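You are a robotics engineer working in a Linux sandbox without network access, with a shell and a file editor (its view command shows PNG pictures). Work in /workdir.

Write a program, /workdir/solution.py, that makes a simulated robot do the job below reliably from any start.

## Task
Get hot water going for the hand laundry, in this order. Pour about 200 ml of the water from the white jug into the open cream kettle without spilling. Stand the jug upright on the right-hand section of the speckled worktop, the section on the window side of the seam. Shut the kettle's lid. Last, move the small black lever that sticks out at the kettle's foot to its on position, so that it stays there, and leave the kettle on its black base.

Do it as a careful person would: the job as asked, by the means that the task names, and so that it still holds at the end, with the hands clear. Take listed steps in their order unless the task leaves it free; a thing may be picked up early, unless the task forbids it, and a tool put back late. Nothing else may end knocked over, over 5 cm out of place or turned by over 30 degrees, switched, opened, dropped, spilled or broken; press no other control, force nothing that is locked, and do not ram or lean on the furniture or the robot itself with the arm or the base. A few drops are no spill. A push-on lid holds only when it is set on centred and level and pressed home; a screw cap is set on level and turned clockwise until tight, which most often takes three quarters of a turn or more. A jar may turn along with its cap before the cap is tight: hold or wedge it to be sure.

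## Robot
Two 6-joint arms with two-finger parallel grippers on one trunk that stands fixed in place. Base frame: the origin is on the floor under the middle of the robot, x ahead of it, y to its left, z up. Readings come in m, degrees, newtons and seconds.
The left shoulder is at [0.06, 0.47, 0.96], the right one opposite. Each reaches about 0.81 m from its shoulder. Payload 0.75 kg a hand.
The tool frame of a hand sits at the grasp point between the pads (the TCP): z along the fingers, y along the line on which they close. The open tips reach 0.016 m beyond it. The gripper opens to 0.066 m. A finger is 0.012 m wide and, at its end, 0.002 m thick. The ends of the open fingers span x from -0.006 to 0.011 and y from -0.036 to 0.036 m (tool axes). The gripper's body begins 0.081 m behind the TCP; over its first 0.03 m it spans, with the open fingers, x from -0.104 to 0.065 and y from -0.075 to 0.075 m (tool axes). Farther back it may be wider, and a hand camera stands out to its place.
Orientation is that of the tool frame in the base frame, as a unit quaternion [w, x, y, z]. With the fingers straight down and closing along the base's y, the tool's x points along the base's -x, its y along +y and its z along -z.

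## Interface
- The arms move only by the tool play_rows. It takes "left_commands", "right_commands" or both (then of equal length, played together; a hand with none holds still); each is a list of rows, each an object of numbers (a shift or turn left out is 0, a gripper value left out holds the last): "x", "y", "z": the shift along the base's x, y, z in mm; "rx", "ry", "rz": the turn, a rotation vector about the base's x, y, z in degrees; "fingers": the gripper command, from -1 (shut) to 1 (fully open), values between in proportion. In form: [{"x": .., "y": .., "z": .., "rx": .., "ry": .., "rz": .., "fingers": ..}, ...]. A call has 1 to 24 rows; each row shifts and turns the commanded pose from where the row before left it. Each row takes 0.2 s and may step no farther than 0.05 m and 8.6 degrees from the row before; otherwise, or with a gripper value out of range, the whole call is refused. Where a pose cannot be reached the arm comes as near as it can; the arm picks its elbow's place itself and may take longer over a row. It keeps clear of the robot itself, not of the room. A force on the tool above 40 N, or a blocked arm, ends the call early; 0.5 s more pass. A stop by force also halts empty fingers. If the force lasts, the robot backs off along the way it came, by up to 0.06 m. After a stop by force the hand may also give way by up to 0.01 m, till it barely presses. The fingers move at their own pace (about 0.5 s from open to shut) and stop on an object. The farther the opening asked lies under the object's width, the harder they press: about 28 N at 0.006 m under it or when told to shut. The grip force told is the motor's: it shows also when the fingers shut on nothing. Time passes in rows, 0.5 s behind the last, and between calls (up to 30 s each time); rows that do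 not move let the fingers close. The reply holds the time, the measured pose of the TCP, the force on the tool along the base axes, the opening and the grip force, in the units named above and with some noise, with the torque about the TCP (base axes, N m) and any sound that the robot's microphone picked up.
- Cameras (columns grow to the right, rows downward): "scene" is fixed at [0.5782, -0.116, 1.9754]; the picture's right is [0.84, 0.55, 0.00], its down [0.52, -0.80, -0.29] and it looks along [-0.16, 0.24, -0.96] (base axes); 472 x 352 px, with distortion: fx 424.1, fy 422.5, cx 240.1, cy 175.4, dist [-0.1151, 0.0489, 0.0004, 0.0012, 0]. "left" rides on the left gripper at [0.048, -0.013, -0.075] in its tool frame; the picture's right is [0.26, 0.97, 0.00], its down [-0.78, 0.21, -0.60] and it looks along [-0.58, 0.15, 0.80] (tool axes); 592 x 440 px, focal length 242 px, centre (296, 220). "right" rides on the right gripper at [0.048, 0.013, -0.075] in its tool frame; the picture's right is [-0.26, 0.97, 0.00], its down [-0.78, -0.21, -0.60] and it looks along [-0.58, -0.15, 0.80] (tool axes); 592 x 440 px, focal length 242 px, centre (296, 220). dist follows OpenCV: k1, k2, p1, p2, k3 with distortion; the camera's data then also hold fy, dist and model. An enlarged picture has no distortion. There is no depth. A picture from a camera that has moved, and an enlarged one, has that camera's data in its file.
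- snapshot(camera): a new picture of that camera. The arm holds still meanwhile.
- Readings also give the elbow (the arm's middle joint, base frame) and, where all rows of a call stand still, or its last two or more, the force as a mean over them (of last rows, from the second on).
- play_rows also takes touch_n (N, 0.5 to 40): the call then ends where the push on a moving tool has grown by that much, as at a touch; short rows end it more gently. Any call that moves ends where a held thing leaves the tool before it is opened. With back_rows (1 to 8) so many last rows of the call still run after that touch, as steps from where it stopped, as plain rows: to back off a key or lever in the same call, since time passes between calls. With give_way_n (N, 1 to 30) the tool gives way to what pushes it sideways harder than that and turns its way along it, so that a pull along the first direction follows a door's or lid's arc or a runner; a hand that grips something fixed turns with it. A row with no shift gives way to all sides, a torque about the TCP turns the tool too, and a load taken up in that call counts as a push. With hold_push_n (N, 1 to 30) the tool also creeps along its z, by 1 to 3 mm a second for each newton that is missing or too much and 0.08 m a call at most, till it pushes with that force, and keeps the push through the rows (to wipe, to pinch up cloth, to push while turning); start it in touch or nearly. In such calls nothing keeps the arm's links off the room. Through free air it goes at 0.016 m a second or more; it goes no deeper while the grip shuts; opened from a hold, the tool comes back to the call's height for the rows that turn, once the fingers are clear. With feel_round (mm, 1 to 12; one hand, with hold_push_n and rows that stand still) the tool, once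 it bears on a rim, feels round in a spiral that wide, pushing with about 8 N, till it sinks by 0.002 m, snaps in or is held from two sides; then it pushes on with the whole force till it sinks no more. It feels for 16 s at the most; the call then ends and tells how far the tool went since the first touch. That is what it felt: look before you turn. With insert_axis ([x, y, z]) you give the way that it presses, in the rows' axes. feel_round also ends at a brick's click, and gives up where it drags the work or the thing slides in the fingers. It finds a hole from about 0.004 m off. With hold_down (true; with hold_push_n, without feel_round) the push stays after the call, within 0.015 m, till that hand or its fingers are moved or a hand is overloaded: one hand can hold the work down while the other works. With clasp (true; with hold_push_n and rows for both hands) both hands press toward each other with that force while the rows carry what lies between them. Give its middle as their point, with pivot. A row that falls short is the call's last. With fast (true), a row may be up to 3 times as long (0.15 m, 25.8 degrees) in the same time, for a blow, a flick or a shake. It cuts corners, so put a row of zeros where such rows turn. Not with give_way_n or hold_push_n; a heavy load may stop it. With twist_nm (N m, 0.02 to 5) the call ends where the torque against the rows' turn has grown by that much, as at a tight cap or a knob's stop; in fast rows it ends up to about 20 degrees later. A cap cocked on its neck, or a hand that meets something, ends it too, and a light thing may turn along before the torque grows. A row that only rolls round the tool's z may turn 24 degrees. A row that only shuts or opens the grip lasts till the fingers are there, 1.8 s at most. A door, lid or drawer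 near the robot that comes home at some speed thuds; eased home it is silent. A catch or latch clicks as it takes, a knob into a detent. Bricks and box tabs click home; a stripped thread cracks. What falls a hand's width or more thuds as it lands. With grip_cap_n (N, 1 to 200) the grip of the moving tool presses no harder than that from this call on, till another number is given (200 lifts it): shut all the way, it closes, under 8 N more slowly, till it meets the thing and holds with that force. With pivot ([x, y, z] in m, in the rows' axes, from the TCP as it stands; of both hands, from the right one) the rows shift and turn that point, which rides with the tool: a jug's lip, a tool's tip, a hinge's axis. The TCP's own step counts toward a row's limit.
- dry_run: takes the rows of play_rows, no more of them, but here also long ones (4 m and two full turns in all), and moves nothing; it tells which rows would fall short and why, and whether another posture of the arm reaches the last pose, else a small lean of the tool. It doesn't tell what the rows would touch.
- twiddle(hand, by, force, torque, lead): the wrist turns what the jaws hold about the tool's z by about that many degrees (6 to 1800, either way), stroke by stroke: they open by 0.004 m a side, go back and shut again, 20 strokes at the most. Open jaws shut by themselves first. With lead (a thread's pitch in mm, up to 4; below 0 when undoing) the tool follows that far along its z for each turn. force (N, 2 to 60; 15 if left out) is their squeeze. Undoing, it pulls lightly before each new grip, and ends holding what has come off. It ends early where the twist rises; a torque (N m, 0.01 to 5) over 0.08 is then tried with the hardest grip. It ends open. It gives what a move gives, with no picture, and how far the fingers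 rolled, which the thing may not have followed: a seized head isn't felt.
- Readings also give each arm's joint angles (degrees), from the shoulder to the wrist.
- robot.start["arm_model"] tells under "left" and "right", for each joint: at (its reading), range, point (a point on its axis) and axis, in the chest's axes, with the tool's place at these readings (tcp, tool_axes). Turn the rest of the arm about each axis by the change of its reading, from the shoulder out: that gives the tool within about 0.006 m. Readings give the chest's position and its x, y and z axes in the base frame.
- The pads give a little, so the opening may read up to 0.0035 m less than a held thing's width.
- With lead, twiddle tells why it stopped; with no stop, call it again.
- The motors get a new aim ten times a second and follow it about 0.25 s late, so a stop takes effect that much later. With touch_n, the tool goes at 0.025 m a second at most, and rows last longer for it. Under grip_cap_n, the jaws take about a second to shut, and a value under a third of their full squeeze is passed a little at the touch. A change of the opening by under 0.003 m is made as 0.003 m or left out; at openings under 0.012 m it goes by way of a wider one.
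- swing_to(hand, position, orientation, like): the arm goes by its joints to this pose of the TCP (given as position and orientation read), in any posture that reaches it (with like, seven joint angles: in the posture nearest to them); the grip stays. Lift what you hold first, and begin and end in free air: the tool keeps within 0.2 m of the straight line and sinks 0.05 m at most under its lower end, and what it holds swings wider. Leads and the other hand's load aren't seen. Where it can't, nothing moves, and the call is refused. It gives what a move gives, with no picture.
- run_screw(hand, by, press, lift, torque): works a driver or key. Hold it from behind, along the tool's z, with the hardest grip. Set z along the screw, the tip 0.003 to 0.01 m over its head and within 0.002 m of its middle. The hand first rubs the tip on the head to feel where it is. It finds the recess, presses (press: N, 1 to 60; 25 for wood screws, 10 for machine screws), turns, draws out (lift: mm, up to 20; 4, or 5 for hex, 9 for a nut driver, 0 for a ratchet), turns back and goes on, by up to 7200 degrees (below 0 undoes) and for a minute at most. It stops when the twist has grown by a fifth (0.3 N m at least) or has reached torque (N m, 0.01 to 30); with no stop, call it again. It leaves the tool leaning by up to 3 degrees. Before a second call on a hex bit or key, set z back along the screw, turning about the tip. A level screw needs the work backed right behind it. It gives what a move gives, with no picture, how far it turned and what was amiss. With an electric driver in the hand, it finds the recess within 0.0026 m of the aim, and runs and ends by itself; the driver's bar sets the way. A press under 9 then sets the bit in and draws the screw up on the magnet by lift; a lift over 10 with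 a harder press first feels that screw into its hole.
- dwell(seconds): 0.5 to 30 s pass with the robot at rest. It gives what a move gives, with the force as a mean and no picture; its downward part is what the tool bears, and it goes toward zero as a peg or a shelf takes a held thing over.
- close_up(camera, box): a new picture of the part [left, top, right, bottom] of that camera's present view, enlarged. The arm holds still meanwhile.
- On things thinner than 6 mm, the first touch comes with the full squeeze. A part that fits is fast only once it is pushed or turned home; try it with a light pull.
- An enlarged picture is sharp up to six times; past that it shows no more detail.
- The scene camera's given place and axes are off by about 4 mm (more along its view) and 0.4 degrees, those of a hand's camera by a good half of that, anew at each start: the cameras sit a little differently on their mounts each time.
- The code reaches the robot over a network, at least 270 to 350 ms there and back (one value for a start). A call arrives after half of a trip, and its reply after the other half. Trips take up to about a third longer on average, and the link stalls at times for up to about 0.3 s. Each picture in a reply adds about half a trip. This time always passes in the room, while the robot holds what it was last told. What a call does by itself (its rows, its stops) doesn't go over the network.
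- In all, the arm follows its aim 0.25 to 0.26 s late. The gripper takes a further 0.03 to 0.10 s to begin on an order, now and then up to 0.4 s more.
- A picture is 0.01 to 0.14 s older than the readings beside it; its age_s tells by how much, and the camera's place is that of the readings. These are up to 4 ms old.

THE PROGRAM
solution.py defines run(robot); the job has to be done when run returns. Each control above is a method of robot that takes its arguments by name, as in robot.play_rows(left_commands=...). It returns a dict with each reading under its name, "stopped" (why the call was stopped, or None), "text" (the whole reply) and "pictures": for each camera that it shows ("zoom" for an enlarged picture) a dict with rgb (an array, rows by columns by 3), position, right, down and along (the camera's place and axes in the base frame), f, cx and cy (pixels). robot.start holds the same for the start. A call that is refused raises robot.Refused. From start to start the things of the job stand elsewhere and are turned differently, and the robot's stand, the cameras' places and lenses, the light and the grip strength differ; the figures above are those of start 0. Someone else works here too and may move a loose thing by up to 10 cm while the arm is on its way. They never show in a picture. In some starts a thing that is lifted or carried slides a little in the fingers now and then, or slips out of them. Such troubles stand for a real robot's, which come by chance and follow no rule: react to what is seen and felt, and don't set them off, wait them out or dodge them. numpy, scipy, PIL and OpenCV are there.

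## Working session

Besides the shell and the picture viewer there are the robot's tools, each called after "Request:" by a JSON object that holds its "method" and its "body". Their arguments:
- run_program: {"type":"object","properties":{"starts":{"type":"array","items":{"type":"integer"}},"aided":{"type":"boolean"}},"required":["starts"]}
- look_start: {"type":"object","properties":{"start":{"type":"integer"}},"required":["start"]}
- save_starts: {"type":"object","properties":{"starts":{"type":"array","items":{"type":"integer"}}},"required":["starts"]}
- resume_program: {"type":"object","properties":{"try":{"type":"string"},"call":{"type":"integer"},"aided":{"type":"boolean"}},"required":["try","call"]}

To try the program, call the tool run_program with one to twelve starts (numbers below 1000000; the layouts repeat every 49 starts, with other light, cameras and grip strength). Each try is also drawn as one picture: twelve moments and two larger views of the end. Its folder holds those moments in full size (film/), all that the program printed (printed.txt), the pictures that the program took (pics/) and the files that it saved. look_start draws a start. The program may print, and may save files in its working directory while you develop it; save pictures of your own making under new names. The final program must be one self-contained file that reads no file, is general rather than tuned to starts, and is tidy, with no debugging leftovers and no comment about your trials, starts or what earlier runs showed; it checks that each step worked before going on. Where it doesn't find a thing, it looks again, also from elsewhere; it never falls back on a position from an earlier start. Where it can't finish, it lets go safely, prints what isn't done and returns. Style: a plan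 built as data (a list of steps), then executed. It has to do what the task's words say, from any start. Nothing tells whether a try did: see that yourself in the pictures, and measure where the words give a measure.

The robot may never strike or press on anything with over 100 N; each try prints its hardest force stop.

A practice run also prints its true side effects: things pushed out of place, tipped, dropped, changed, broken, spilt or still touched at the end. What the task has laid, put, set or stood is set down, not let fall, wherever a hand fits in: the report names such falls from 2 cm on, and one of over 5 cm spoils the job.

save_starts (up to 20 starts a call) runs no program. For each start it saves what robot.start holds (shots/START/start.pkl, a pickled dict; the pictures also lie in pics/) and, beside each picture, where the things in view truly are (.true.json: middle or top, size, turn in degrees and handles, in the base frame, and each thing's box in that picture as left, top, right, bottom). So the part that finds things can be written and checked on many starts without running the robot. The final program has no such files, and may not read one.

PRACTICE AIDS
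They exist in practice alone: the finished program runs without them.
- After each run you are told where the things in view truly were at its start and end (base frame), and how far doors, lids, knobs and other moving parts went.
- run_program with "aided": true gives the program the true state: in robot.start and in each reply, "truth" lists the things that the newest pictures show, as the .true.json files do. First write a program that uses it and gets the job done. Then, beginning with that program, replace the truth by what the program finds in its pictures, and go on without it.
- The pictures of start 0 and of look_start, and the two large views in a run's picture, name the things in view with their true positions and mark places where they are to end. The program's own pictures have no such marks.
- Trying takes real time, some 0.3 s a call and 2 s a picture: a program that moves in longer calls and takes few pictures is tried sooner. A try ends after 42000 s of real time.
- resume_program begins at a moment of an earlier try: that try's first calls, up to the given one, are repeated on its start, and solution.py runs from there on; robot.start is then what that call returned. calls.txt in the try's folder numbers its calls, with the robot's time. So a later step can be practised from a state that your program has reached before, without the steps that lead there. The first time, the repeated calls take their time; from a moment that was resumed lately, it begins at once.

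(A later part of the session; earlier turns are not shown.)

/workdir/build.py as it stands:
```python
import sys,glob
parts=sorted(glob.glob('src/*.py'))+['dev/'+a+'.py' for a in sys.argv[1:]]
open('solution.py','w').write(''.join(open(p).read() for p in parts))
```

Request:
{"method": "run_program", "body": {"starts": [52,102,153,203,254,305,355,406,457,508,559,610]}}

```text
start 52: the program ran to its end; ended at 329 s after 141 calls; force stops 0; side effects: none; picture: runs/026_start52/film.png
truly, at the start (base frame, m): white jug middle [0.453, -0.024, 0.843], turned 143.0 degrees; kettle middle [0.57, 0.196, 0.884], turned -90.0 degrees; wash cupboard worktop top [0.559, -0.062, 0.77], turned -90.0 degrees; kettle lid middle [0.571, 0.174, 1.042], turned to 81.8 degrees (shut 0.0, open 82.0); kettle switch middle [0.473, 0.172, 0.808], turned to 0.0 degrees (shut 0.0, open 14.0)
truly, at the end (base frame, m): white jug middle [0.444, -0.043, 0.843], turned 99.0 degrees; kettle middle [0.57, 0.196, 0.884], turned -90.0 degrees; wash cupboard worktop top [0.559, -0.062, 0.77], turned -90.0 degrees; kettle lid middle [0.571, 0.224, 0.985], turned to -0.0 degrees (shut 0.0, open 82.0); kettle switch middle [0.475, 0.173, 0.799], turned to 14.0 degrees (shut 0.0, open 14.0); bar of soap middle [0.398, 0.745, 0.824], turned -90.0 degrees
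truly, parts that move: kettle lid turns from 0 (shut) to 82 (open) degrees: 81.8 at the start, -0 to 81.8 on the way, -0 at the end; kettle switch turns from 0 (shut) to 14 (open) degrees: 0 at the start, 0 to 14 on the way, 14 at the end; wash cupboard drawer slides from 0 (shut) to 415 (open) mm: 0 at the start, 0 to 0 on the way, 0 at the end; shampoo bottle flip lid turns from 0 (shut) to 150 (open) degrees: -0 at the start, -0 to -0 on the way, -0 at the end; shower gel bottle flip lid turns from 0 (shut) to 150 (open) degrees: -0 at the start, -0 to -0 on the way, -0 at the end; spray bottle trigger turns from 0 (shut) to 20 (open) degrees: -0 at the start, -0 to -0 on the way, -0 at the end; top drawer unit drawer slides from 0 (shut) to 415 (open) mm: 0 at the start, 0 to 0 on the way, 0 at the end; second drawer unit drawer slides from 0 (shut) to 415 (open) mm: 0 at the start, 0 to 0 on the way, 0 at the end
Done: 203 ml poured, jug stood down, lid shut, kettle on.

start 102: the program ran to its end; ended at 319 s after 128 calls; force stops 0; side effects: none; picture: runs/026_start102/film.png
truly, at the start (base frame, m): white jug middle [0.537, -0.06, 0.843], turned -2.0 degrees; kettle middle [0.57, 0.196, 0.884], turned -90.0 degrees; wash cupboard worktop top [0.559, -0.062, 0.77], turned -90.0 degrees; kettle lid middle [0.571, 0.174, 1.042], turned to 81.8 degrees (shut 0.0, open 82.0); kettle switch middle [0.473, 0.172, 0.808], turned to 0.0 degrees (shut 0.0, open 14.0)
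truly, at the end (base frame, m): white jug middle [0.432, -0.04, 0.843], turned 100.0 degrees; kettle middle [0.57, 0.196, 0.884], turned -90.0 degrees; wash cupboard worktop top [0.559, -0.062, 0.77], turned -90.0 degrees; kettle lid middle [0.571, 0.224, 0.985], turned to -0.0 degrees (shut 0.0, open 82.0); kettle switch middle [0.475, 0.172, 0.799], turned to 14.0 degrees (shut 0.0, open 14.0); bar of soap middle [0.398, 0.745, 0.824], turned -90.0 degrees
truly, parts that move: kettle lid turns from 0 (shut) to 82 (open) degrees: 81.8 at the start, -0 to 81.8 on the way, -0 at the end; kettle switch turns from 0 (shut) to 14 (open) degrees: 0 at the start, 0 to 14 on the way, 14 at the end; shampoo bottle flip lid turns from 0 (shut) to 150 (open) degrees: -0 at the start, -0 to -0 on the way, -0 at the end; wash cupboard drawer slides from 0 (shut) to 415 (open) mm: 0 at the start, 0 to 0 on the way, 0 at the end; shower gel bottle flip lid turns from 0 (shut) to 150 (open) degrees: -0 at the start, -0 to -0 on the way, -0 at the end; spray bottle trigger turns from 0 (shut) to 20 (open) degrees: -0 at the start, -0 to -0 on the way, -0 at the end; top drawer unit drawer slides from 0 (shut) to 415 (open) mm: 0 at the start, 0 to 0 on the way, 0 at the end
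Done: 198 ml poured, jug stood down, lid shut, kettle on.

start 153: the program ran to its end; ended at 336 s after 136 calls; force stops 0; side effects: none; picture: runs/026_start153/film.png
truly, at the start (base frame, m): white jug middle [0.337, -0.04, 0.843], turned 166.0 degrees; kettle middle [0.52, 0.246, 0.884], turned -90.0 degrees; wash cupboard worktop top [0.509, -0.012, 0.77], turned -90.0 degrees; kettle lid middle [0.521, 0.224, 1.042], turned to 81.8 degrees (shut 0.0, open 82.0); kettle switch middle [0.423, 0.222, 0.808], turned to 0.0 degrees (shut 0.0, open 14.0)
truly, at the end (base frame, m): white jug middle [0.422, 0.011, 0.843], turned 94.0 degrees; kettle middle [0.52, 0.246, 0.884], turned -90.0 degrees; wash cupboard worktop top [0.509, -0.012, 0.77], turned -90.0 degrees; kettle lid middle [0.521, 0.274, 0.985], turned to -0.0 degrees (shut 0.0, open 82.0); kettle switch middle [0.424, 0.222, 0.799], turned to 14.0 degrees (shut 0.0, open 14.0); spray bottle trigger middle [0.677, 0.524, 0.995], turned to -0.0 degrees (shut 0.0, open 20.0)
truly, parts that move: kettle lid turns from 0 (shut) to 82 (open) degrees: 81.8 at the start, -0 to 81.8 on the way, -0 at the end; kettle switch turns from 0 (shut) to 14 (open) degrees: 0 at the start, 0 to 14 on the way, 14 at the end; spray bottle trigger turns from 0 (shut) to 20 (open) degrees: -0 at the start, -0 to -0 on the way, -0 at the end; wash cupboard drawer slides from 0 (shut) to 415 (open) mm: 0 at the start, 0 to 0 on the way, 0 at the end; shampoo bottle flip lid turns from 0 (shut) to 150 (open) degrees: -0 at the start, -0 to -0 on the way, -0 at the end; shower gel bottle flip lid turns from 0 (shut) to 150 (open) degrees: -0 at the start, -0 to -0 on the way, -0 at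 the end; top drawer unit drawer slides from 0 (shut) to 415 (open) mm: 0 at the start, 0 to 0 on the way, 0 at the end
Done: 212 ml poured, jug stood down, lid shut, kettle on.

start 203: the program ran to its end; ended at 324 s after 136 calls; force stops 0; side effects: none; picture: runs/026_start203/film.png
truly, at the start (base frame, m): white jug middle [0.369, 0.075, 0.843], turned -17.0 degrees; kettle middle [0.57, 0.196, 0.884], turned -90.0 degrees; wash cupboard worktop top [0.559, -0.062, 0.77], turned -90.0 degrees; kettle lid middle [0.571, 0.174, 1.042], turned to 81.8 degrees (shut 0.0, open 82.0); kettle switch middle [0.473, 0.172, 0.808], turned to 0.0 degrees (shut 0.0, open 14.0)
truly, at the end (base frame, m): white jug middle [0.433, -0.036, 0.843], turned 100.0 degrees; kettle middle [0.57, 0.196, 0.884], turned -90.0 degrees; wash cupboard worktop top [0.559, -0.062, 0.77], turned -90.0 degrees; kettle lid middle [0.571, 0.224, 0.985], turned to -0.0 degrees (shut 0.0, open 82.0); kettle switch middle [0.475, 0.173, 0.799], turned to 14.0 degrees (shut 0.0, open 14.0); bar of soap middle [0.398, 0.745, 0.824], turned -90.0 degrees
truly, parts that move: kettle lid turns from 0 (shut) to 82 (open) degrees: 81.8 at the start, -0 to 81.8 on the way, -0 at the end; kettle switch turns from 0 (shut) to 14 (open) degrees: 0 at the start, 0 to 14 on the way, 14 at the end; wash cupboard drawer slides from 0 (shut) to 415 (open) mm: 0 at the start, 0 to 0 on the way, 0 at the end; shampoo bottle flip lid turns from 0 (shut) to 150 (open) degrees: -0 at the start, -0 to -0 on the way, -0 at the end; shower gel bottle flip lid turns from 0 (shut) to 150 (open) degrees: -0 at the start, -0 to -0 on the way, -0 at the end; spray bottle trigger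 turns from 0 (shut) to 20 (open) degrees: -0 at the start, -0 to -0 on the way, -0 at the end; top drawer unit drawer slides from 0 (shut) to 415 (open) mm: 0 at the start, 0 to 0 on the way, 0 at the end
Done: 207 ml poured, jug stood down, lid shut, kettle on.

start 254: the program ran to its end; ended at 321 s after 132 calls; force stops 0; side effects: none; picture: runs/026_start254/film.png
truly, at the start (base frame, m): white jug middle [0.367, -0.001, 0.843], turned 8.0 degrees; kettle middle [0.57, 0.196, 0.884], turned -90.0 degrees; wash cupboard worktop top [0.559, -0.062, 0.77], turned -90.0 degrees; kettle lid middle [0.571, 0.174, 1.042], turned to 81.8 degrees (shut 0.0, open 82.0); kettle switch middle [0.473, 0.172, 0.808], turned to 0.0 degrees (shut 0.0, open 14.0)
truly, at the end (base frame, m): white jug middle [0.435, -0.042, 0.843], turned 98.0 degrees; kettle middle [0.57, 0.196, 0.884], turned -90.0 degrees; wash cupboard worktop top [0.559, -0.062, 0.77], turned -90.0 degrees; kettle lid middle [0.571, 0.224, 0.985], turned to -0.0 degrees (shut 0.0, open 82.0); kettle switch middle [0.474, 0.173, 0.799], turned to 14.0 degrees (shut 0.0, open 14.0); bar of soap middle [0.398, 0.745, 0.824], turned -90.0 degrees
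truly, parts that move: kettle lid turns from 0 (shut) to 82 (open) degrees: 81.8 at the start, -0 to 81.8 on the way, -0 at the end; kettle switch turns from 0 (shut) to 14 (open) degrees: 0 at the start, 0 to 14 on the way, 14 at the end; wash cupboard drawer slides from 0 (shut) to 415 (open) mm: 0 at the start, 0 to 0 on the way, 0 at the end; shower gel bottle flip lid turns from 0 (shut) to 150 (open) degrees: -0 at the start, -0 to -0 on the way, -0 at the end; shampoo bottle flip lid turns from 0 (shut) to 150 (open) degrees: -0 at the start, -0 to -0 on the way, -0 at the end; top drawer unit drawer slides from 0 (shut) to 415 (open) mm: 0 at the start, 0 to 0 on the way, 0 at the end; spray bottle trigger turns from 0 (shut) to 20 (open) degrees: -0 at the start, -0 to -0 on the way, -0 at the end
Done: 205 ml poured, jug stood down, lid shut, kettle on.

start 305: the program ran to its end; ended at 311 s after 125 calls; force stops 0; side effects: none; picture: runs/026_start305/film.png
truly, at the start (base frame, m): white jug middle [0.369, 0.033, 0.843], turned 129.0 degrees; kettle middle [0.57, 0.196, 0.884], turned -90.0 degrees; wash cupboard worktop top [0.559, -0.062, 0.77], turned -90.0 degrees; kettle lid middle [0.571, 0.174, 1.042], turned to 81.8 degrees (shut 0.0, open 82.0); kettle switch middle [0.473, 0.172, 0.808], turned to 0.0 degrees (shut 0.0, open 14.0)
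truly, at the end (base frame, m): white jug middle [0.419, -0.042, 0.843], turned 94.0 degrees; kettle middle [0.57, 0.196, 0.884], turned -90.0 degrees; wash cupboard worktop top [0.559, -0.062, 0.77], turned -90.0 degrees; kettle lid middle [0.571, 0.224, 0.985], turned to -0.0 degrees (shut 0.0, open 82.0); kettle switch middle [0.474, 0.172, 0.799], turned to 14.0 degrees (shut 0.0, open 14.0)
truly, parts that move: kettle lid turns from 0 (shut) to 82 (open) degrees: 81.8 at the start, -0 to 81.8 on the way, -0 at the end; kettle switch turns from 0 (shut) to 14 (open) degrees: 0 at the start, 0 to 14 on the way, 14 at the end; wash cupboard drawer slides from 0 (shut) to 415 (open) mm: 0 at the start, 0 to 0 on the way, 0 at the end; shower gel bottle flip lid turns from 0 (shut) to 150 (open) degrees: -0 at the start, -0 to -0 on the way, -0 at the end; spray bottle trigger turns from 0 (shut) to 20 (open) degrees: -0 at the start, -0 to -0 on the way, -0 at the end; top drawer unit drawer slides from 0 (shut) to 415 (open) mm: 0 at the start, 0 to 0 on the way, 0 at the end
Done: 200 ml poured, jug stood down, lid shut, kettle on.

start 355: the program ran to its end; ended at 343 s after 141 calls; force stops 0; side effects: none; picture: runs/026_start355/film.png
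truly, at the start (base frame, m): white jug middle [0.521, -0.04, 0.843], turned 61.0 degrees; kettle middle [0.57, 0.196, 0.884], turned -90.0 degrees; wash cupboard worktop top [0.559, -0.062, 0.77], turned -90.0 degrees; kettle lid middle [0.571, 0.174, 1.042], turned to 81.8 degrees (shut 0.0, open 82.0); kettle switch middle [0.473, 0.172, 0.808], turned to 0.0 degrees (shut 0.0, open 14.0)
truly, at the end (base frame, m): white jug middle [0.395, -0.038, 0.843], turned 94.0 degrees; kettle middle [0.57, 0.196, 0.884], turned -90.0 degrees; wash cupboard worktop top [0.559, -0.062, 0.77], turned -90.0 degrees; kettle lid middle [0.571, 0.224, 0.985], turned to -0.0 degrees (shut 0.0, open 82.0); kettle switch middle [0.474, 0.173, 0.799], turned to 14.0 degrees (shut 0.0, open 14.0); bar of soap middle [0.398, 0.745, 0.824], turned -90.0 degrees
truly, parts that move: kettle lid turns from 0 (shut) to 82 (open) degrees: 81.8 at the start, 0 to 81.8 on the way, -0 at the end; kettle switch turns from 0 (shut) to 14 (open) degrees: 0 at the start, 0 to 14 on the way, 14 at the end; shampoo bottle flip lid turns from 0 (shut) to 150 (open) degrees: -0 at the start, -0 to -0 on the way, -0 at the end; wash cupboard drawer slides from 0 (shut) to 415 (open) mm: 0 at the start, 0 to 0 on the way, 0 at the end; shower gel bottle flip lid turns from 0 (shut) to 150 (open) degrees: -0 at the start, -0 to -0 on the way, -0 at the end; spray bottle trigger turns from 0 (shut) to 20 (open) degrees: -0 at the start, -0 to -0 on the way, -0 at the end; top drawer unit drawer slides from 0 (shut) to 415 (open) mm: 0 at the start, 0 to 0 on the way, 0 at the end; second drawer unit drawer slides from 0 (shut) to 415 (open) mm: 0 at the start, 0 to 0 on the way, 0 at the end
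Done: 198 ml poured, jug stood down, lid shut, kettle on.

start 406: the program ran to its end; ended at 326 s after 134 calls; force stops 0; side effects: none; picture: runs/026_start406/film.png
truly, at the start (base frame, m): white jug middle [0.368, 0.015, 0.843], turned 149.0 degrees; kettle middle [0.57, 0.196, 0.884], turned -90.0 degrees; wash cupboard worktop top [0.559, -0.062, 0.77], turned -90.0 degrees; kettle lid middle [0.571, 0.174, 1.042], turned to 81.8 degrees (shut 0.0, open 82.0); kettle switch middle [0.473, 0.172, 0.808], turned to 0.0 degrees (shut 0.0, open 14.0)
truly, at the end (base frame, m): white jug middle [0.429, -0.049, 0.843], turned 101.0 degrees; kettle middle [0.57, 0.196, 0.884], turned -90.0 degrees; wash cupboard worktop top [0.559, -0.062, 0.77], turned -90.0 degrees; kettle lid middle [0.571, 0.224, 0.985], turned to -0.0 degrees (shut 0.0, open 82.0); kettle switch middle [0.475, 0.173, 0.799], turned to 14.0 degrees (shut 0.0, open 14.0); bar of soap middle [0.398, 0.745, 0.824], turned -90.0 degrees
truly, parts that move: kettle lid turns from 0 (shut) to 82 (open) degrees: 81.8 at the start, -0 to 81.8 on the way, -0 at the end; kettle switch turns from 0 (shut) to 14 (open) degrees: 0 at the start, 0 to 14 on the way, 14 at the end; wash cupboard drawer slides from 0 (shut) to 415 (open) mm: 0 at the start, 0 to 0 on the way, 0 at the end; shower gel bottle flip lid turns from 0 (shut) to 150 (open) degrees: -0 at the start, -0 to -0 on the way, -0 at the end; spray bottle trigger turns from 0 (shut) to 20 (open) degrees: -0 at the start, -0 to -0 on the way, -0 at the end; shampoo bottle flip lid turns from 0 (shut) to 150 (open) degrees: -0 at the start, -0 to -0 on the way, -0 at the end; top drawer unit drawer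 slides from 0 (shut) to 415 (open) mm: 0 at the start, 0 to 0 on the way, 0 at the end
Done: 204 ml poured, jug stood down, lid shut, kettle on.

start 457: the program ran to its end; ended at 472 s after 198 calls; force stops 0; side effects: spilled 170 ml or g; something was spilt; picture: runs/026_start457/film.png
truly, at the start (base frame, m): white jug middle [0.408, -0.047, 0.843], turned -11.0 degrees; kettle middle [0.57, 0.196, 0.884], turned -90.0 degrees; wash cupboard worktop top [0.559, -0.062, 0.77], turned -90.0 degrees; kettle lid middle [0.571, 0.174, 1.042], turned to 81.8 degrees (shut 0.0, open 82.0); kettle switch middle [0.473, 0.172, 0.808], turned to 0.0 degrees (shut 0.0, open 14.0)
truly, at the end (base frame, m): white jug middle [0.436, -0.03, 0.843], turned 99.0 degrees; kettle middle [0.571, 0.198, 0.884], turned -92.0 degrees; wash cupboard worktop top [0.559, -0.062, 0.77], turned -90.0 degrees; kettle lid middle [0.573, 0.226, 0.985], turned to -0.0 degrees (shut 0.0, open 82.0); kettle switch middle [0.475, 0.179, 0.799], turned to 14.0 degrees (shut 0.0, open 14.0); spray bottle trigger middle [0.727, 0.474, 0.995], turned to -0.0 degrees (shut 0.0, open 20.0); bar of soap middle [0.398, 0.745, 0.824], turned -90.0 degrees
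truly, parts that move: kettle lid turns from 0 (shut) to 82 (open) degrees: 81.8 at the start, -0 to 81.8 on the way, -0 at the end; kettle switch turns from 0 (shut) to 14 (open) degrees: 0 at the start, 0 to 14 on the way, 14 at the end; wash cupboard drawer slides from 0 (shut) to 415 (open) mm: 0 at the start, 0 to 0 on the way, 0 at the end; shampoo bottle flip lid turns from 0 (shut) to 150 (open) degrees: -0 at the start, -0 to -0 on the way, -0 at the end; spray bottle trigger turns from 0 (shut) to 20 (open) degrees: -0 at the start, -0 to -0 on the way, -0 at the end; top drawer unit drawer slides from 0 (shut) to 415 (open) mm: 0 at the start, 0 to 0 on the way, 0 at the end; shower gel bottle flip lid turns from 0 (shut) to 150 (open) degrees: -0 at the start, -0 to -0 on the way, -0 at the end
Could not pour about 200 ml into the kettle: the jug is not seen beside the kettle
Done: 209 ml poured, jug stood down, lid shut, kettle on.

start 508: the program ran to its end; ended at 348 s after 146 calls; force stops 0; side effects: none; picture: runs/026_start508/film.png
truly, at the start (base frame, m): white jug middle [0.525, -0.026, 0.843], turned 67.0 degrees; kettle middle [0.57, 0.196, 0.884], turned -90.0 degrees; wash cupboard worktop top [0.559, -0.062, 0.77], turned -90.0 degrees; kettle lid middle [0.571, 0.174, 1.042], turned to 81.8 degrees (shut 0.0, open 82.0); kettle switch middle [0.473, 0.172, 0.808], turned to 0.0 degrees (shut 0.0, open 14.0)
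truly, at the end (base frame, m): white jug middle [0.451, -0.031, 0.843], turned 108.0 degrees; kettle middle [0.57, 0.196, 0.884], turned -90.0 degrees; wash cupboard worktop top [0.559, -0.062, 0.77], turned -90.0 degrees; kettle lid middle [0.571, 0.224, 0.985], turned to -0.0 degrees (shut 0.0, open 82.0); kettle switch middle [0.475, 0.172, 0.799], turned to 14.0 degrees (shut 0.0, open 14.0); bar of soap middle [0.398, 0.745, 0.824], turned -90.0 degrees
truly, parts that move: kettle lid turns from 0 (shut) to 82 (open) degrees: 81.8 at the start, -0 to 81.8 on the way, -0 at the end; kettle switch turns from 0 (shut) to 14 (open) degrees: 0 at the start, 0 to 14 on the way, 14 at the end; shampoo bottle flip lid turns from 0 (shut) to 150 (open) degrees: -0 at the start, -0 to -0 on the way, -0 at the end; shower gel bottle flip lid turns from 0 (shut) to 150 (open) degrees: -0 at the start, -0 to -0 on the way, -0 at the end; wash cupboard drawer slides from 0 (shut) to 415 (open) mm: 0 at the start, 0 to 0 on the way, 0 at the end; top drawer unit drawer slides from 0 (shut) to 415 (open) mm: 0 at the start, 0 to 0 on the way, 0 at the end; spray bottle trigger turns from 0 (shut) to 20 (open) degrees: -0 at the start, -0 to -0 on the way, -0 at the end
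Done: 196 ml poured, jug stood down, lid shut, kettle on.

start 559: the program ran to its end; ended at 323 s after 134 calls; force stops 0; side effects: none; picture: runs/026_start559/film.png
truly, at the start (base frame, m): white jug middle [0.359, -0.066, 0.843], turned 170.0 degrees; kettle middle [0.52, 0.196, 0.884], turned -90.0 degrees; wash cupboard worktop top [0.509, -0.062, 0.77], turned -90.0 degrees; kettle lid middle [0.521, 0.174, 1.042], turned to 81.8 degrees (shut 0.0, open 82.0); kettle switch middle [0.423, 0.172, 0.808], turned to 0.0 degrees (shut 0.0, open 14.0); body butter jar middle [0.69, 0.23, 1.395], turned -90.0 degrees
truly, at the end (base frame, m): white jug middle [0.405, -0.033, 0.843], turned 97.0 degrees; kettle middle [0.52, 0.196, 0.884], turned -90.0 degrees; wash cupboard worktop top [0.509, -0.062, 0.77], turned -90.0 degrees; kettle lid middle [0.521, 0.224, 0.985], turned to -0.0 degrees (shut 0.0, open 82.0); kettle switch middle [0.424, 0.173, 0.799], turned to 14.0 degrees (shut 0.0, open 14.0); spray bottle trigger middle [0.677, 0.474, 0.995], turned to -0.0 degrees (shut 0.0, open 20.0); bar of soap middle [0.348, 0.745, 0.824], turned -90.0 degrees; lid middle [0.7, 0.56, 0.971], turned -90.0 degrees; soap dish middle [0.348, 0.745, 0.812], turned -90.0 degrees
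truly, parts that move: kettle lid turns from 0 (shut) to 82 (open) degrees: 81.8 at the start, -0 to 81.8 on the way, -0 at the end; kettle switch turns from 0 (shut) to 14 (open) degrees: 0 at the start, 0 to 14 on the way, 14 at the end; spray bottle trigger turns from 0 (shut) to 20 (open) degrees: -0 at the start, -0 to -0 on the way, -0 at the end; wash cupboard drawer slides from 0 (shut) to 415 (open) mm: 0 at the start, 0 to 0 on the way, 0 at the end; shampoo bottle flip lid turns from 0 (shut) to 150 (open) degrees: -0 at the start, -0 to -0 on the way, -0 at the end; shower gel bottle flip lid turns from 0 (shut) to 150 (open) degrees: -0 at the start, -0 to -0 on the way, -0 at the end; top drawer unit drawer slides from 0 (shut) to 415 (open) mm: 0 at the start, 0 to 0 on the way, 0 at the end
Done: 209 ml poured, jug stood down, lid shut, kettle on.

start 610: the program ran to its end; ended at 303 s after 127 calls; force stops 0; side effects: none; picture: runs/026_start610/film.png
truly, at the start (base frame, m): white jug middle [0.496, -0.032, 0.843], turned 111.0 degrees; kettle middle [0.57, 0.196, 0.884], turned -90.0 degrees; wash cupboard worktop top [0.559, -0.062, 0.77], turned -90.0 degrees; kettle lid middle [0.571, 0.174, 1.042], turned to 81.8 degrees (shut 0.0, open 82.0); kettle switch middle [0.473, 0.172, 0.808], turned to 0.0 degrees (shut 0.0, open 14.0)
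truly, at the end (base frame, m): white jug middle [0.43, -0.041, 0.843], turned 100.0 degrees; kettle middle [0.57, 0.196, 0.884], turned -90.0 degrees; wash cupboard worktop top [0.559, -0.062, 0.77], turned -90.0 degrees; kettle lid middle [0.571, 0.224, 0.985], turned to -0.0 degrees (shut 0.0, open 82.0); kettle switch middle [0.475, 0.173, 0.799], turned to 14.0 degrees (shut 0.0, open 14.0); bar of soap middle [0.398, 0.745, 0.824], turned -90.0 degrees
truly, parts that move: kettle lid turns from 0 (shut) to 82 (open) degrees: 81.8 at the start, -0 to 81.8 on the way, -0 at the end; kettle switch turns from 0 (shut) to 14 (open) degrees: 0 at the start, 0 to 14 on the way, 14 at the end; shampoo bottle flip lid turns from 0 (shut) to 150 (open) degrees: -0 at the start, -0 to -0 on the way, -0 at the end; wash cupboard drawer slides from 0 (shut) to 415 (open) mm: 0 at the start, 0 to 0 on the way, 0 at the end; top drawer unit drawer slides from 0 (shut) to 415 (open) mm: 0 at the start, 0 to 0 on the way, 0 at the end; spray bottle trigger turns from 0 (shut) to 20 (open) degrees: -0 at the start, -0 to -0 on the way, -0 at the end
Done: 202 ml poured, jug stood down, lid shut, kettle on.
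```

View /workdir/runs/026_start457/film.png

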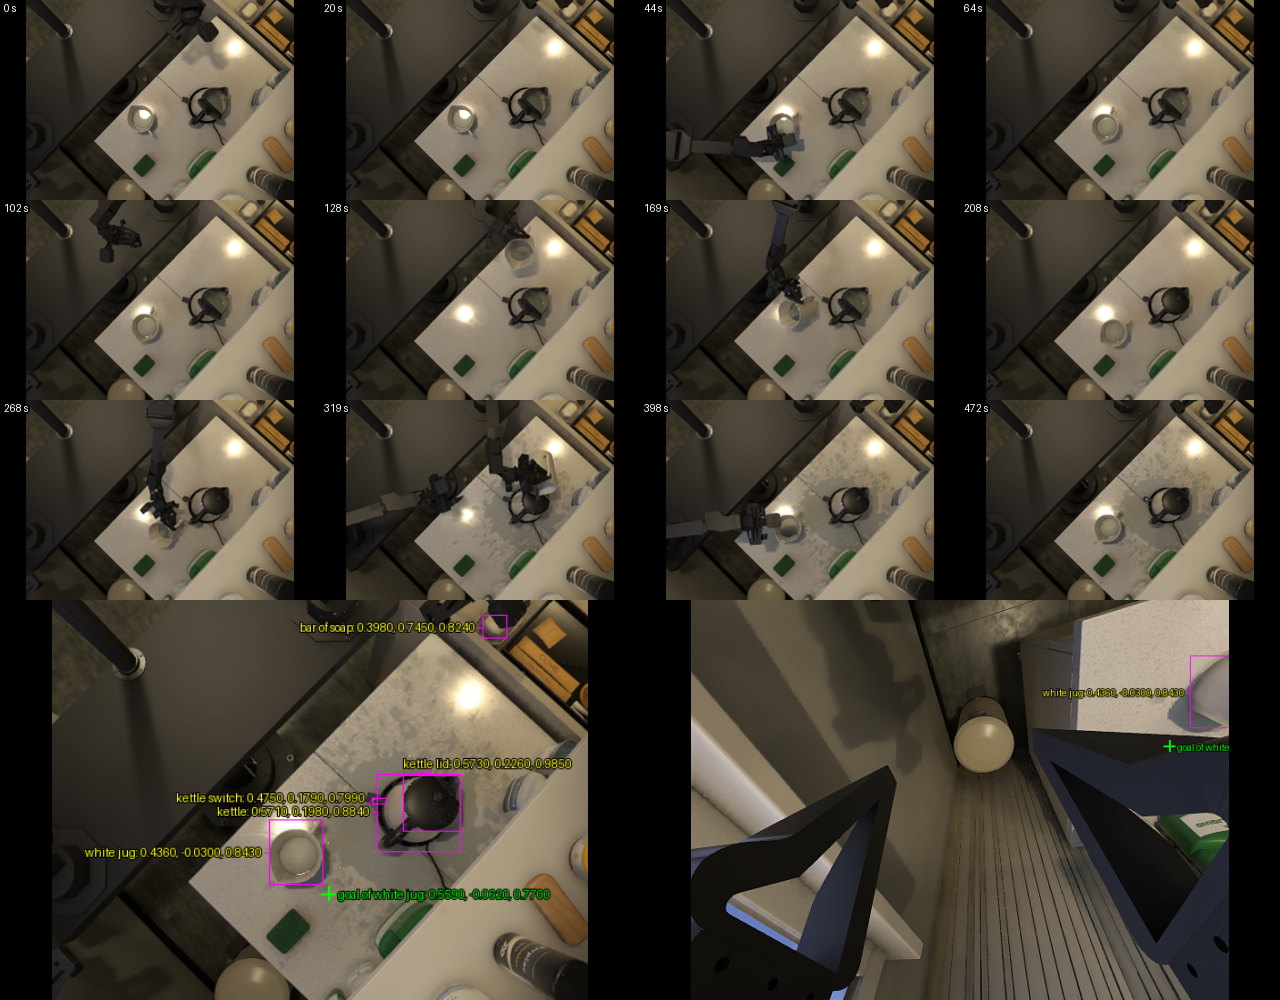

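```bash
cd /workdir; ls runs/026_start457 runs/026_start457/pics | head -150; cut -c1-200 runs/026_start457/calls.txt | sed -n 40,130p; cat mont.py base.py
```

```text
runs/026_start457:
calls.txt
film
film.png
pics
printed.txt
solution.py

runs/026_start457/pics:
000_left.json
000_left.png
000_right.json
000_right.png
000_scene.json
000_scene.png
002_scene.json
002_scene.png
003_zoom.json
003_zoom.png
005_zoom.json
005_zoom.png
006_zoom.json
006_zoom.png
008_scene.json
008_scene.png
011_zoom.json
011_zoom.png
041_zoom.json
041_zoom.png
042_zoom.json
042_zoom.png
045_zoom.json
045_zoom.png
049_zoom.json
049_zoom.png
052_zoom.json
052_zoom.png
053_zoom.json
053_zoom.png
057_zoom.json
057_zoom.png
060_zoom.json
060_zoom.png
074_zoom.json
074_zoom.png
077_zoom.json
077_zoom.png
078_zoom.json
078_zoom.png
079_zoom.json
079_zoom.png
082_zoom.json
082_zoom.png
084_zoom.json
084_zoom.png
085_zoom.json
085_zoom.png
109_scene.json
109_scene.png
110_zoom.json
110_zoom.png
111_zoom.json
111_zoom.png
113_zoom.json
113_zoom.png
115_zoom.json
115_zoom.png
119_zoom.json
119_zoom.png
122_zoom.json
122_zoom.png
123_zoom.json
123_zoom.png
127_zoom.json
127_zoom.png
129_zoom.json
129_zoom.png
141_zoom.json
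141_zoom.png
144_zoom.json
144_zoom.png
145_zoom.json
145_zoom.png
146_zoom.json
146_zoom.png
148_zoom.json
148_zoom.png
150_zoom.json
150_zoom.png
151_zoom.json
151_zoom.png
152_zoom.json
152_zoom.png
154_zoom.json
154_zoom.png
159_zoom.json
159_zoom.png
161_zoom.json
161_zoom.png
163_zoom.json
163_zoom.png
166_zoom.json
166_zoom.png
187_zoom.json
187_zoom.png
188_zoom.json
188_zoom.png
190_zoom.json
190_zoom.png
194_zoom.json
194_zoom.png
197_zoom.json
197_zoom.png
218_zoom.json
218_zoom.png
221_left.json
221_left.png
234_left.json
234_left.png
40 90.2 s close_up
41 94.9 s close_up
42 101.5 s play_rows
43 104.9 s play_rows
44 105.2 s close_up
45 107.9 s play_rows
46 108.2 s close_up
47 110.3 s play_rows
48 111.3 s play_rows
49 112.7 s play_rows
50 114.0 s play_rows
51 115.2 s play_rows
52 120.8 s play_rows
53 122.0 s play_rows
54 127.7 s play_rows
55 129.6 s play_rows
56 134.0 s play_rows
57 134.3 s close_up
58 137.5 s play_rows
59 137.8 s close_up
60 140.2 s close_up
61 141.3 s close_up
62 146.2 s play_rows
63 146.5 s close_up
64 150.9 s play_rows
65 151.2 s close_up
66 153.8 s close_up
67 158.6 s play_rows
68 163.1 s play_rows
69 168.7 s play_rows
70 170.1 s play_rows
71 173.5 s play_rows
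72 174.6 s play_rows
73 175.8 s play_rows
74 177.0 s play_rows
75 178.2 s play_rows
76 179.4 s play_rows
77 180.6 s play_rows
78 181.9 s play_rows
79 183.1 s play_rows
80 184.8 s play_rows
81 186.2 s play_rows
82 187.4 s play_rows
83 188.6 s play_rows
84 194.2 s play_rows
85 196.2 s play_rows
86 196.5 s snapshot
87 206.1 s close_up
88 207.7 s close_up
89 211.8 s close_up
90 218.5 s play_rows
91 218.8 s close_up
92 225.6 s play_rows
93 229.8 s play_rows
94 230.2 s close_up
95 235.6 s play_rows
96 235.9 s close_up
97 240.1 s close_up
98 247.2 s play_rows
99 251.8 s play_rows
100 252.1 s close_up
101 254.4 s play_rows
102 254.7 s close_up
103 256.8 s play_rows
104 257.8 s play_rows
105 259.3 s play_rows
106 260.5 s play_rows
107 261.9 s play_rows
108 267.6 s play_rows
109 269.2 s play_rows
110 274.9 s play_rows
111 277.1 s play_rows
112 281.3 s play_rows
113 281.6 s close_up
114 284.7 s play_rows
115 285.0 s close_up
116 287.2 s close_up
117 288.3 s close_up
118 292.4 s play_rows
119 292.7 s close_up
120 296.7 s play_rows
121 297.0 s close_up
122 299.7 s close_up
123 302.2 s close_up
124 303.3 s close_up
125 311.4 s play_rows
126 317.0 s play_rows
127 319.4 s play_rows
128 319.7 s close_up
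129 323.9 s play_rows
130 324.2 s close_up
import sys,cv2,numpy as np
def mont(files,out,cols=4,scale=1.0,labels=None):
    ims=[]
    for i,f in enumerate(files):
        im=cv2.imread(f) if isinstance(f,str) else f.copy()
        if scale!=1: im=cv2.resize(im,None,fx=scale,fy=scale,interpolation=cv2.INTER_AREA if scale<1 else cv2.INTER_CUBIC)
        if labels: cv2.putText(im,str(labels[i]),(4,18),0,0.55,(0,255,255),2)
        ims.append(im)
    h=max(i.shape[0] for i in ims);w=max(i.shape[1] for i in ims)
    rows=(len(ims)+cols-1)//cols
    M=np.zeros((rows*h,cols*w,3),np.uint8)
    for i,im in enumerate(ims):
        r,c=divmod(i,cols);M[r*h:r*h+im.shape[0],c*w:c*w+im.shape[1]]=im
    cv2.imwrite(out,M)
if __name__=='__main__':
    out=sys.argv[1];cols=int(sys.argv[2]);sc=float(sys.argv[3]);fs=sys.argv[4:]
    mont(fs,out,cols,sc,[f.replace('shots/','').replace('/pics/','/')[-24:-4] for f in fs])
import glob,pickle,time,geo
from mont import mont
exec(''.join(open(p).read() for p in sorted(glob.glob('src/*.py'))))
np.set_printoptions(suppress=True,linewidth=200)
def draw(view,shape,pose,gain=1.4,sp=0.003):
    im=cv2.convertScaleAbs(view.rgb[...,::-1],alpha=gain)
    pts,n,k,parts=outline(view,shape,pose,sp)
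    for u,kk in zip(view.project(apply(pose,pts)),k): cv2.circle(im,tuple((u*4).round().astype(int)),4,[(0,0,255),(255,0,0),(0,255,0),(255,0,255)][kk],-1,shift=2)
    return im
def jug_true(j): return shift(j['centre'][0],j['centre'][1],.77)@turn(z=j['yaw'])@shift(-.0205)
def kettle_true(t):
    w=t['wash cupboard worktop']['top'];return shift(w[0]+.011,w[1]+.289,.77)@turn(z=-90)
def dd(A,B): return (difference(A,B)*[1e3,1e3,1e3,1,1,1]).round(1)
def sc(s): return ' '.join(f'{k} {v:.2f}' for k,v in s.items())
```

```bash
cd /workdir && P=runs/026_start457/pics; python mont.py v/a.png 3 0.85 $P/060_zoom.png $P/074_zoom.png $P/077_zoom.png $P/078_zoom.png $P/079_zoom.png $P/082_zoom.png $P/084_zoom.png $P/085_zoom.png $P/110_zoom.png
```

```text
(no output)
```

View /workdir/v/a.png

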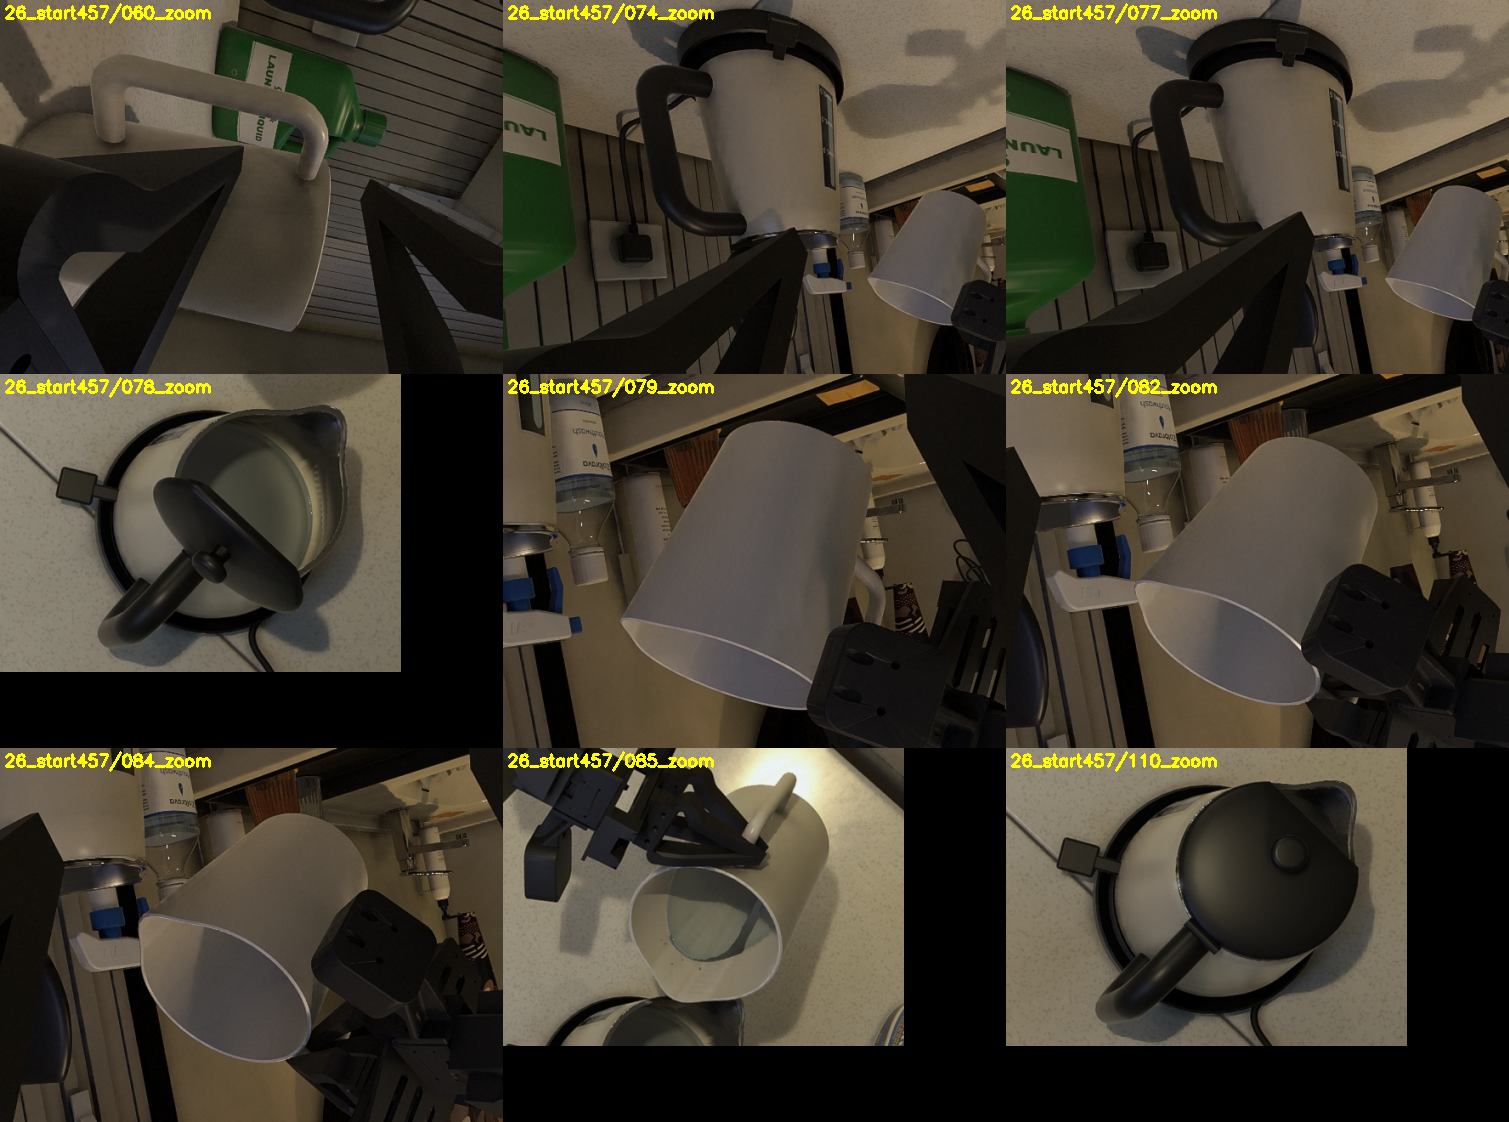

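```bash
cd /workdir; cp solution.py sol_026.py; python build.py log; cat show.py; sed -n 78,120p dev/log.py
```

```text
from base import *
import sys
def load(run): return pickle.load(open(f'runs/{run}/log.pkl','rb'))
def pic(f,raw=False):
    v=View(*f['src']);shape=(held_jug_shape if f.get('held') else jug_shape) if f['jug'] else kettle_shape(*f.get('angles',()))
    im=cv2.convertScaleAbs(v.rgb[...,::-1],alpha=1.4) if raw else draw(v,shape,f['pose'])
    return cv2.resize(im,(592,440))
if __name__=='__main__':
    ims=[];lab=[]
    for a in sys.argv[1:]:
        run,ns=a.split(':');F=load(run)['fits']
        for n in ns.split(','):
            raw=n.endswith('r');k=n.endswith('k');f=[f for f in F if f['n']==int(n.strip('rk')) and (not k or not f['jug'])][-1];ims.append(pic(f,raw));lab.append(run[4:]+' '+n)
    mont(ims,'v/a.png',3 if len(ims)>4 else 2,0.85,lab)
def send(s, rows, **k):
    import sys
    r = _send(s, rows, **k); f = sys._getframe(1); names = []
    while f and len(names) < 5: names.append(f.f_code.co_name); f = f.f_back
    say('      .', [n for n in names if n not in ('follow', 'move', 'new', 'run')][:2], len(rows), st(s)); return r
Arm.send = send
_init = Job.__init__
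def init(s, r): _init(s, r); D['job'] = s
Job.__init__ = init
_print = print
def print(*a): say('PRINT', *a); _print(*a)
_run = run
def run(robot):
    try: _run(Spy(robot))
    except Exception as e:
        say(traceback.format_exc()); _print('EXC', repr(e))
    j = D['job']; _print('ml', j.first_ml and round(j.first_ml), j.now_ml and round(j.now_ml))
    open('dev.txt', 'w').write('\n'.join(LINES) + '\n')
    pickle.dump(dict(extra=D.get('extra'), fits=D['fits'], calls=D['calls'], state={k: v for k, v in j.__dict__.items() if k in ('kettle', 'jug', 'spot', 'hold')}), open('log.pkl', 'wb'))
```

Request:
{"method": "run_program", "body": {"starts": [457], "aided": true}}

```text
start 457: the program ran to its end; ended at 319 s after 138 calls; force stops 0; side effects: none; picture: runs/027_start457/film.png
truly, at the start (base frame, m): white jug middle [0.408, -0.047, 0.843], turned -11.0 degrees; kettle middle [0.57, 0.196, 0.884], turned -90.0 degrees; wash cupboard worktop top [0.559, -0.062, 0.77], turned -90.0 degrees; kettle lid middle [0.571, 0.174, 1.042], turned to 81.8 degrees (shut 0.0, open 82.0); kettle switch middle [0.473, 0.172, 0.808], turned to 0.0 degrees (shut 0.0, open 14.0)
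truly, at the end (base frame, m): white jug middle [0.433, -0.034, 0.843], turned 95.0 degrees; kettle middle [0.57, 0.196, 0.884], turned -90.0 degrees; wash cupboard worktop top [0.559, -0.062, 0.77], turned -90.0 degrees; kettle lid middle [0.571, 0.224, 0.985], turned to -0.0 degrees (shut 0.0, open 82.0); kettle switch middle [0.475, 0.173, 0.799], turned to 14.0 degrees (shut 0.0, open 14.0); bar of soap middle [0.398, 0.745, 0.824], turned -90.0 degrees
truly, parts that move: kettle lid turns from 0 (shut) to 82 (open) degrees: 81.8 at the start, -0 to 81.8 on the way, -0 at the end; kettle switch turns from 0 (shut) to 14 (open) degrees: 0 at the start, 0 to 14 on the way, 14 at the end; wash cupboard drawer slides from 0 (shut) to 415 (open) mm: 0 at the start, 0 to 0 on the way, 0 at the end; shampoo bottle flip lid turns from 0 (shut) to 150 (open) degrees: -0 at the start, -0 to -0 on the way, -0 at the end; top drawer unit drawer slides from 0 (shut) to 415 (open) mm: 0 at the start, 0 to 0 on the way, 0 at the end; spray bottle trigger turns from 0 (shut) to 20 (open) degrees: -0 at the start, -0 to -0 on the way, -0 at the end
Done: 199 ml poured, jug stood down, lid shut, kettle on.
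ml 273 74
```

```bash
cd /workdir; ls runs/026_start457/pics | wc -l; cat runs/026_start457/pics/079_zoom.json; echo; grep -n "watch\|match held\|seized" runs/027_start457/dev.txt | cut -c1-260; cat t34.py | head -30
```

```text
110
{"position": [0.2618, -0.0389, 1.039], "right": [-0.7896, 0.5624, 0.245], "down": [0.2259, -0.1049, 0.9685], "along": [0.5704, 0.8201, -0.0442], "f": 833.6, "cx": 199.8, "cy": 250.9, "age_s": 0.037}
14:14 seized r p [ 363. -103.  887.] lag [-1.4 -1.3  2.5 -0.6 -0.8 -0. ] w 0.0071 ([0.397, -0.038, 0.846], 8.0, 3, [0.768, 0.924])
56:54 seized l p [410.  19. 902.] lag [-2.3  3.8 -1.3 -0.1  1.  -0.4] w 0.01 ([0.423, -0.027, 0.843], 97.0, 0, [0.77, 0.916])
61:59       . ['travel', 'post_watcher'] 17 r p [ 309.   39. 1047.] lag [-1.  -2.1 -2.6 -0.3  0.1 -0.3] w 0.0658
62:60   match kettle post_watcher [-0.8 -5.9 -9.7  2.5  1.5 -1.3] all 0.76 base 0.75 body 0.96 gauge 0.96 handle 0.57 lever 0.65 mouth 0.57
63:61       . ['post_watcher', 'pour'] 1 r p [ 311.   34. 1028.] lag [ -1.3   2.2 -13.4  -1.4   0.4   0.1] w 0.0658
66:64   match held [-5.6  9.9  0.3  5.   1.  -1.8] all 0.77 body 0.76 handle 0.50 mouth 0.86
67:64 watch 36.1 est [0.437 0.38  1.03 ] 129 36.1 true ([0.439, 0.379, 1.028], 120.0, 35, [0.919, 1.137]) l p [ 436.  384. 1106.] lag [-4.5  2.6 -4.6  0.1  2.2 -0.2] w 0.0083
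69:66   match held [-0.9 -0.5 -1.9 -0.1 -0.2 -0.1] all 0.75 body 0.71 handle 0.45 mouth 0.93
70:66 watch 45.2 est [0.469 0.353 1.042] 130 45.2 true ([0.471, 0.352, 1.04], 119.0, 45, [0.927, 1.153]) l p [ 477.  349. 1119.] lag [-2.9  4.3 -6.5 -0.3  1.7 -0.3] w 0.0083
72:68   match held [ 0.2 -0.3 -1.6 -0.1 -0.3 -0.2] all 0.74 body 0.71 handle 0.39 mouth 0.96
73:68 watch 55.6 est [0.48  0.337 1.045] 130 55.6 true ([0.481, 0.336, 1.044], 116.0, 55, [0.93, 1.157]) l p [ 498.  323. 1121.] lag [-2.3  3.4 -6.5 -0.5  1.8 -0.1] w 0.0082
76:71   match held [ 0.3 -0.2  0.1  0.1  0.  -0.1] all 0.76 body 0.71 handle 0.53 mouth 0.94
77:71 watch 55.7 est [0.48  0.337 1.045] 130 55.7 true ([0.481, 0.336, 1.044], 117.0, 55, [0.93, 1.157]) l p [ 498.  323. 1121.] lag [-2.3  3.4 -6.5 -0.5  1.8 -0.1] w 0.0082
81:75   match held [-1.2 -1.4 -3.  -0.1 -0.   0.1] all 0.76 body 0.76 handle 0.49 mouth 0.92
82:75 watch 74.4 est [0.495 0.317 1.063] 131 74.4 true ([0.497, 0.318, 1.062], 104.0, 74, [0.957, 1.166]) l p [ 529.  287. 1130.] lag [-1.6  2.9 -5.3 -1.   1.4  0.7] w 0.008
84:77   match held [ 0.1 -0.2 -0.5 -0.1 -0.1  0. ] all 0.80 body 0.76 handle 0.61 mouth 0.97
85:77 watch 75.4 est [0.496 0.317 1.063] 129 75.4 true ([0.498, 0.317, 1.062], 101.0, 75, [0.958, 1.166]) l p [ 530.  285. 1129.] lag [-0.2 -0.9 -7.6 -0.7  1.8  0.6] w 0.008
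86:79   match held [ 0.1  0.1  0.   0.1  0.  -0. ] all 0.80 body 0.77 handle 0.66 mouth 0.92
87:79 watch 75.5 est [0.496 0.317 1.063] 129 75.5 true ([0.498, 0.317, 1.062], 101.0, 75, [0.958, 1.166]) l p [ 530.  285. 1129.] lag [-0.2 -0.9 -7.6 -0.7  1.8  0.6] w 0.008
89:81   match held [-0.   4.4  4.9 -0.  -0.1 -0.1] all 0.78 body 0.76 handle 0.44 mouth 0.95
90:81 watch 35.6 est [0.454 0.374 1.042] 129 35.6 true ([0.456, 0.373, 1.04], 120.0, 35, [0.93, 1.149]) l p [ 455.  380. 1118.] lag [  2.9  -2.6 -10.9   0.5   2.9  -0.3] w 0.008
import re,glob,sys
for f in sorted(glob.glob('runs/01[5-9]_*/dev.txt')+glob.glob('runs/02*_*/dev.txt')):
    L=open(f).read().split('\n')
    for i,l in enumerate(L):
        if ' stroke ' in l:
            out=[];z0=None
            for m in L[i+1:i+40]:
                if ' stroke ' in m or 'let go' in m: break
                g=re.search(r"p \[\s*(-?\d+)\.\s+(-?\d+)\.\s+(-?\d+)\.\] lag \[([^\]]*)\] F \[([^\]]*)\] w ([\d.]+)",m)
                if 'seized' in m and g: z0=int(g[3]); out.append(f"xy {g[1]},{g[2]} w {g[6]} lag0 {g[4].split()[2]} |")
                elif z0 and g and ("['present_jug'" in m or "['settle', 'present_jug'" in m):
                    out.append(f"{'s' if 'settle' in m else 'm'}{int(g[3])-z0}({float(g[4].split()[2]):.0f})")
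                    if float(g[6])<0.002: out.append('LOST')
            print(f.split('/')[1], l.split('stroke')[1], ' '.join(out))
```

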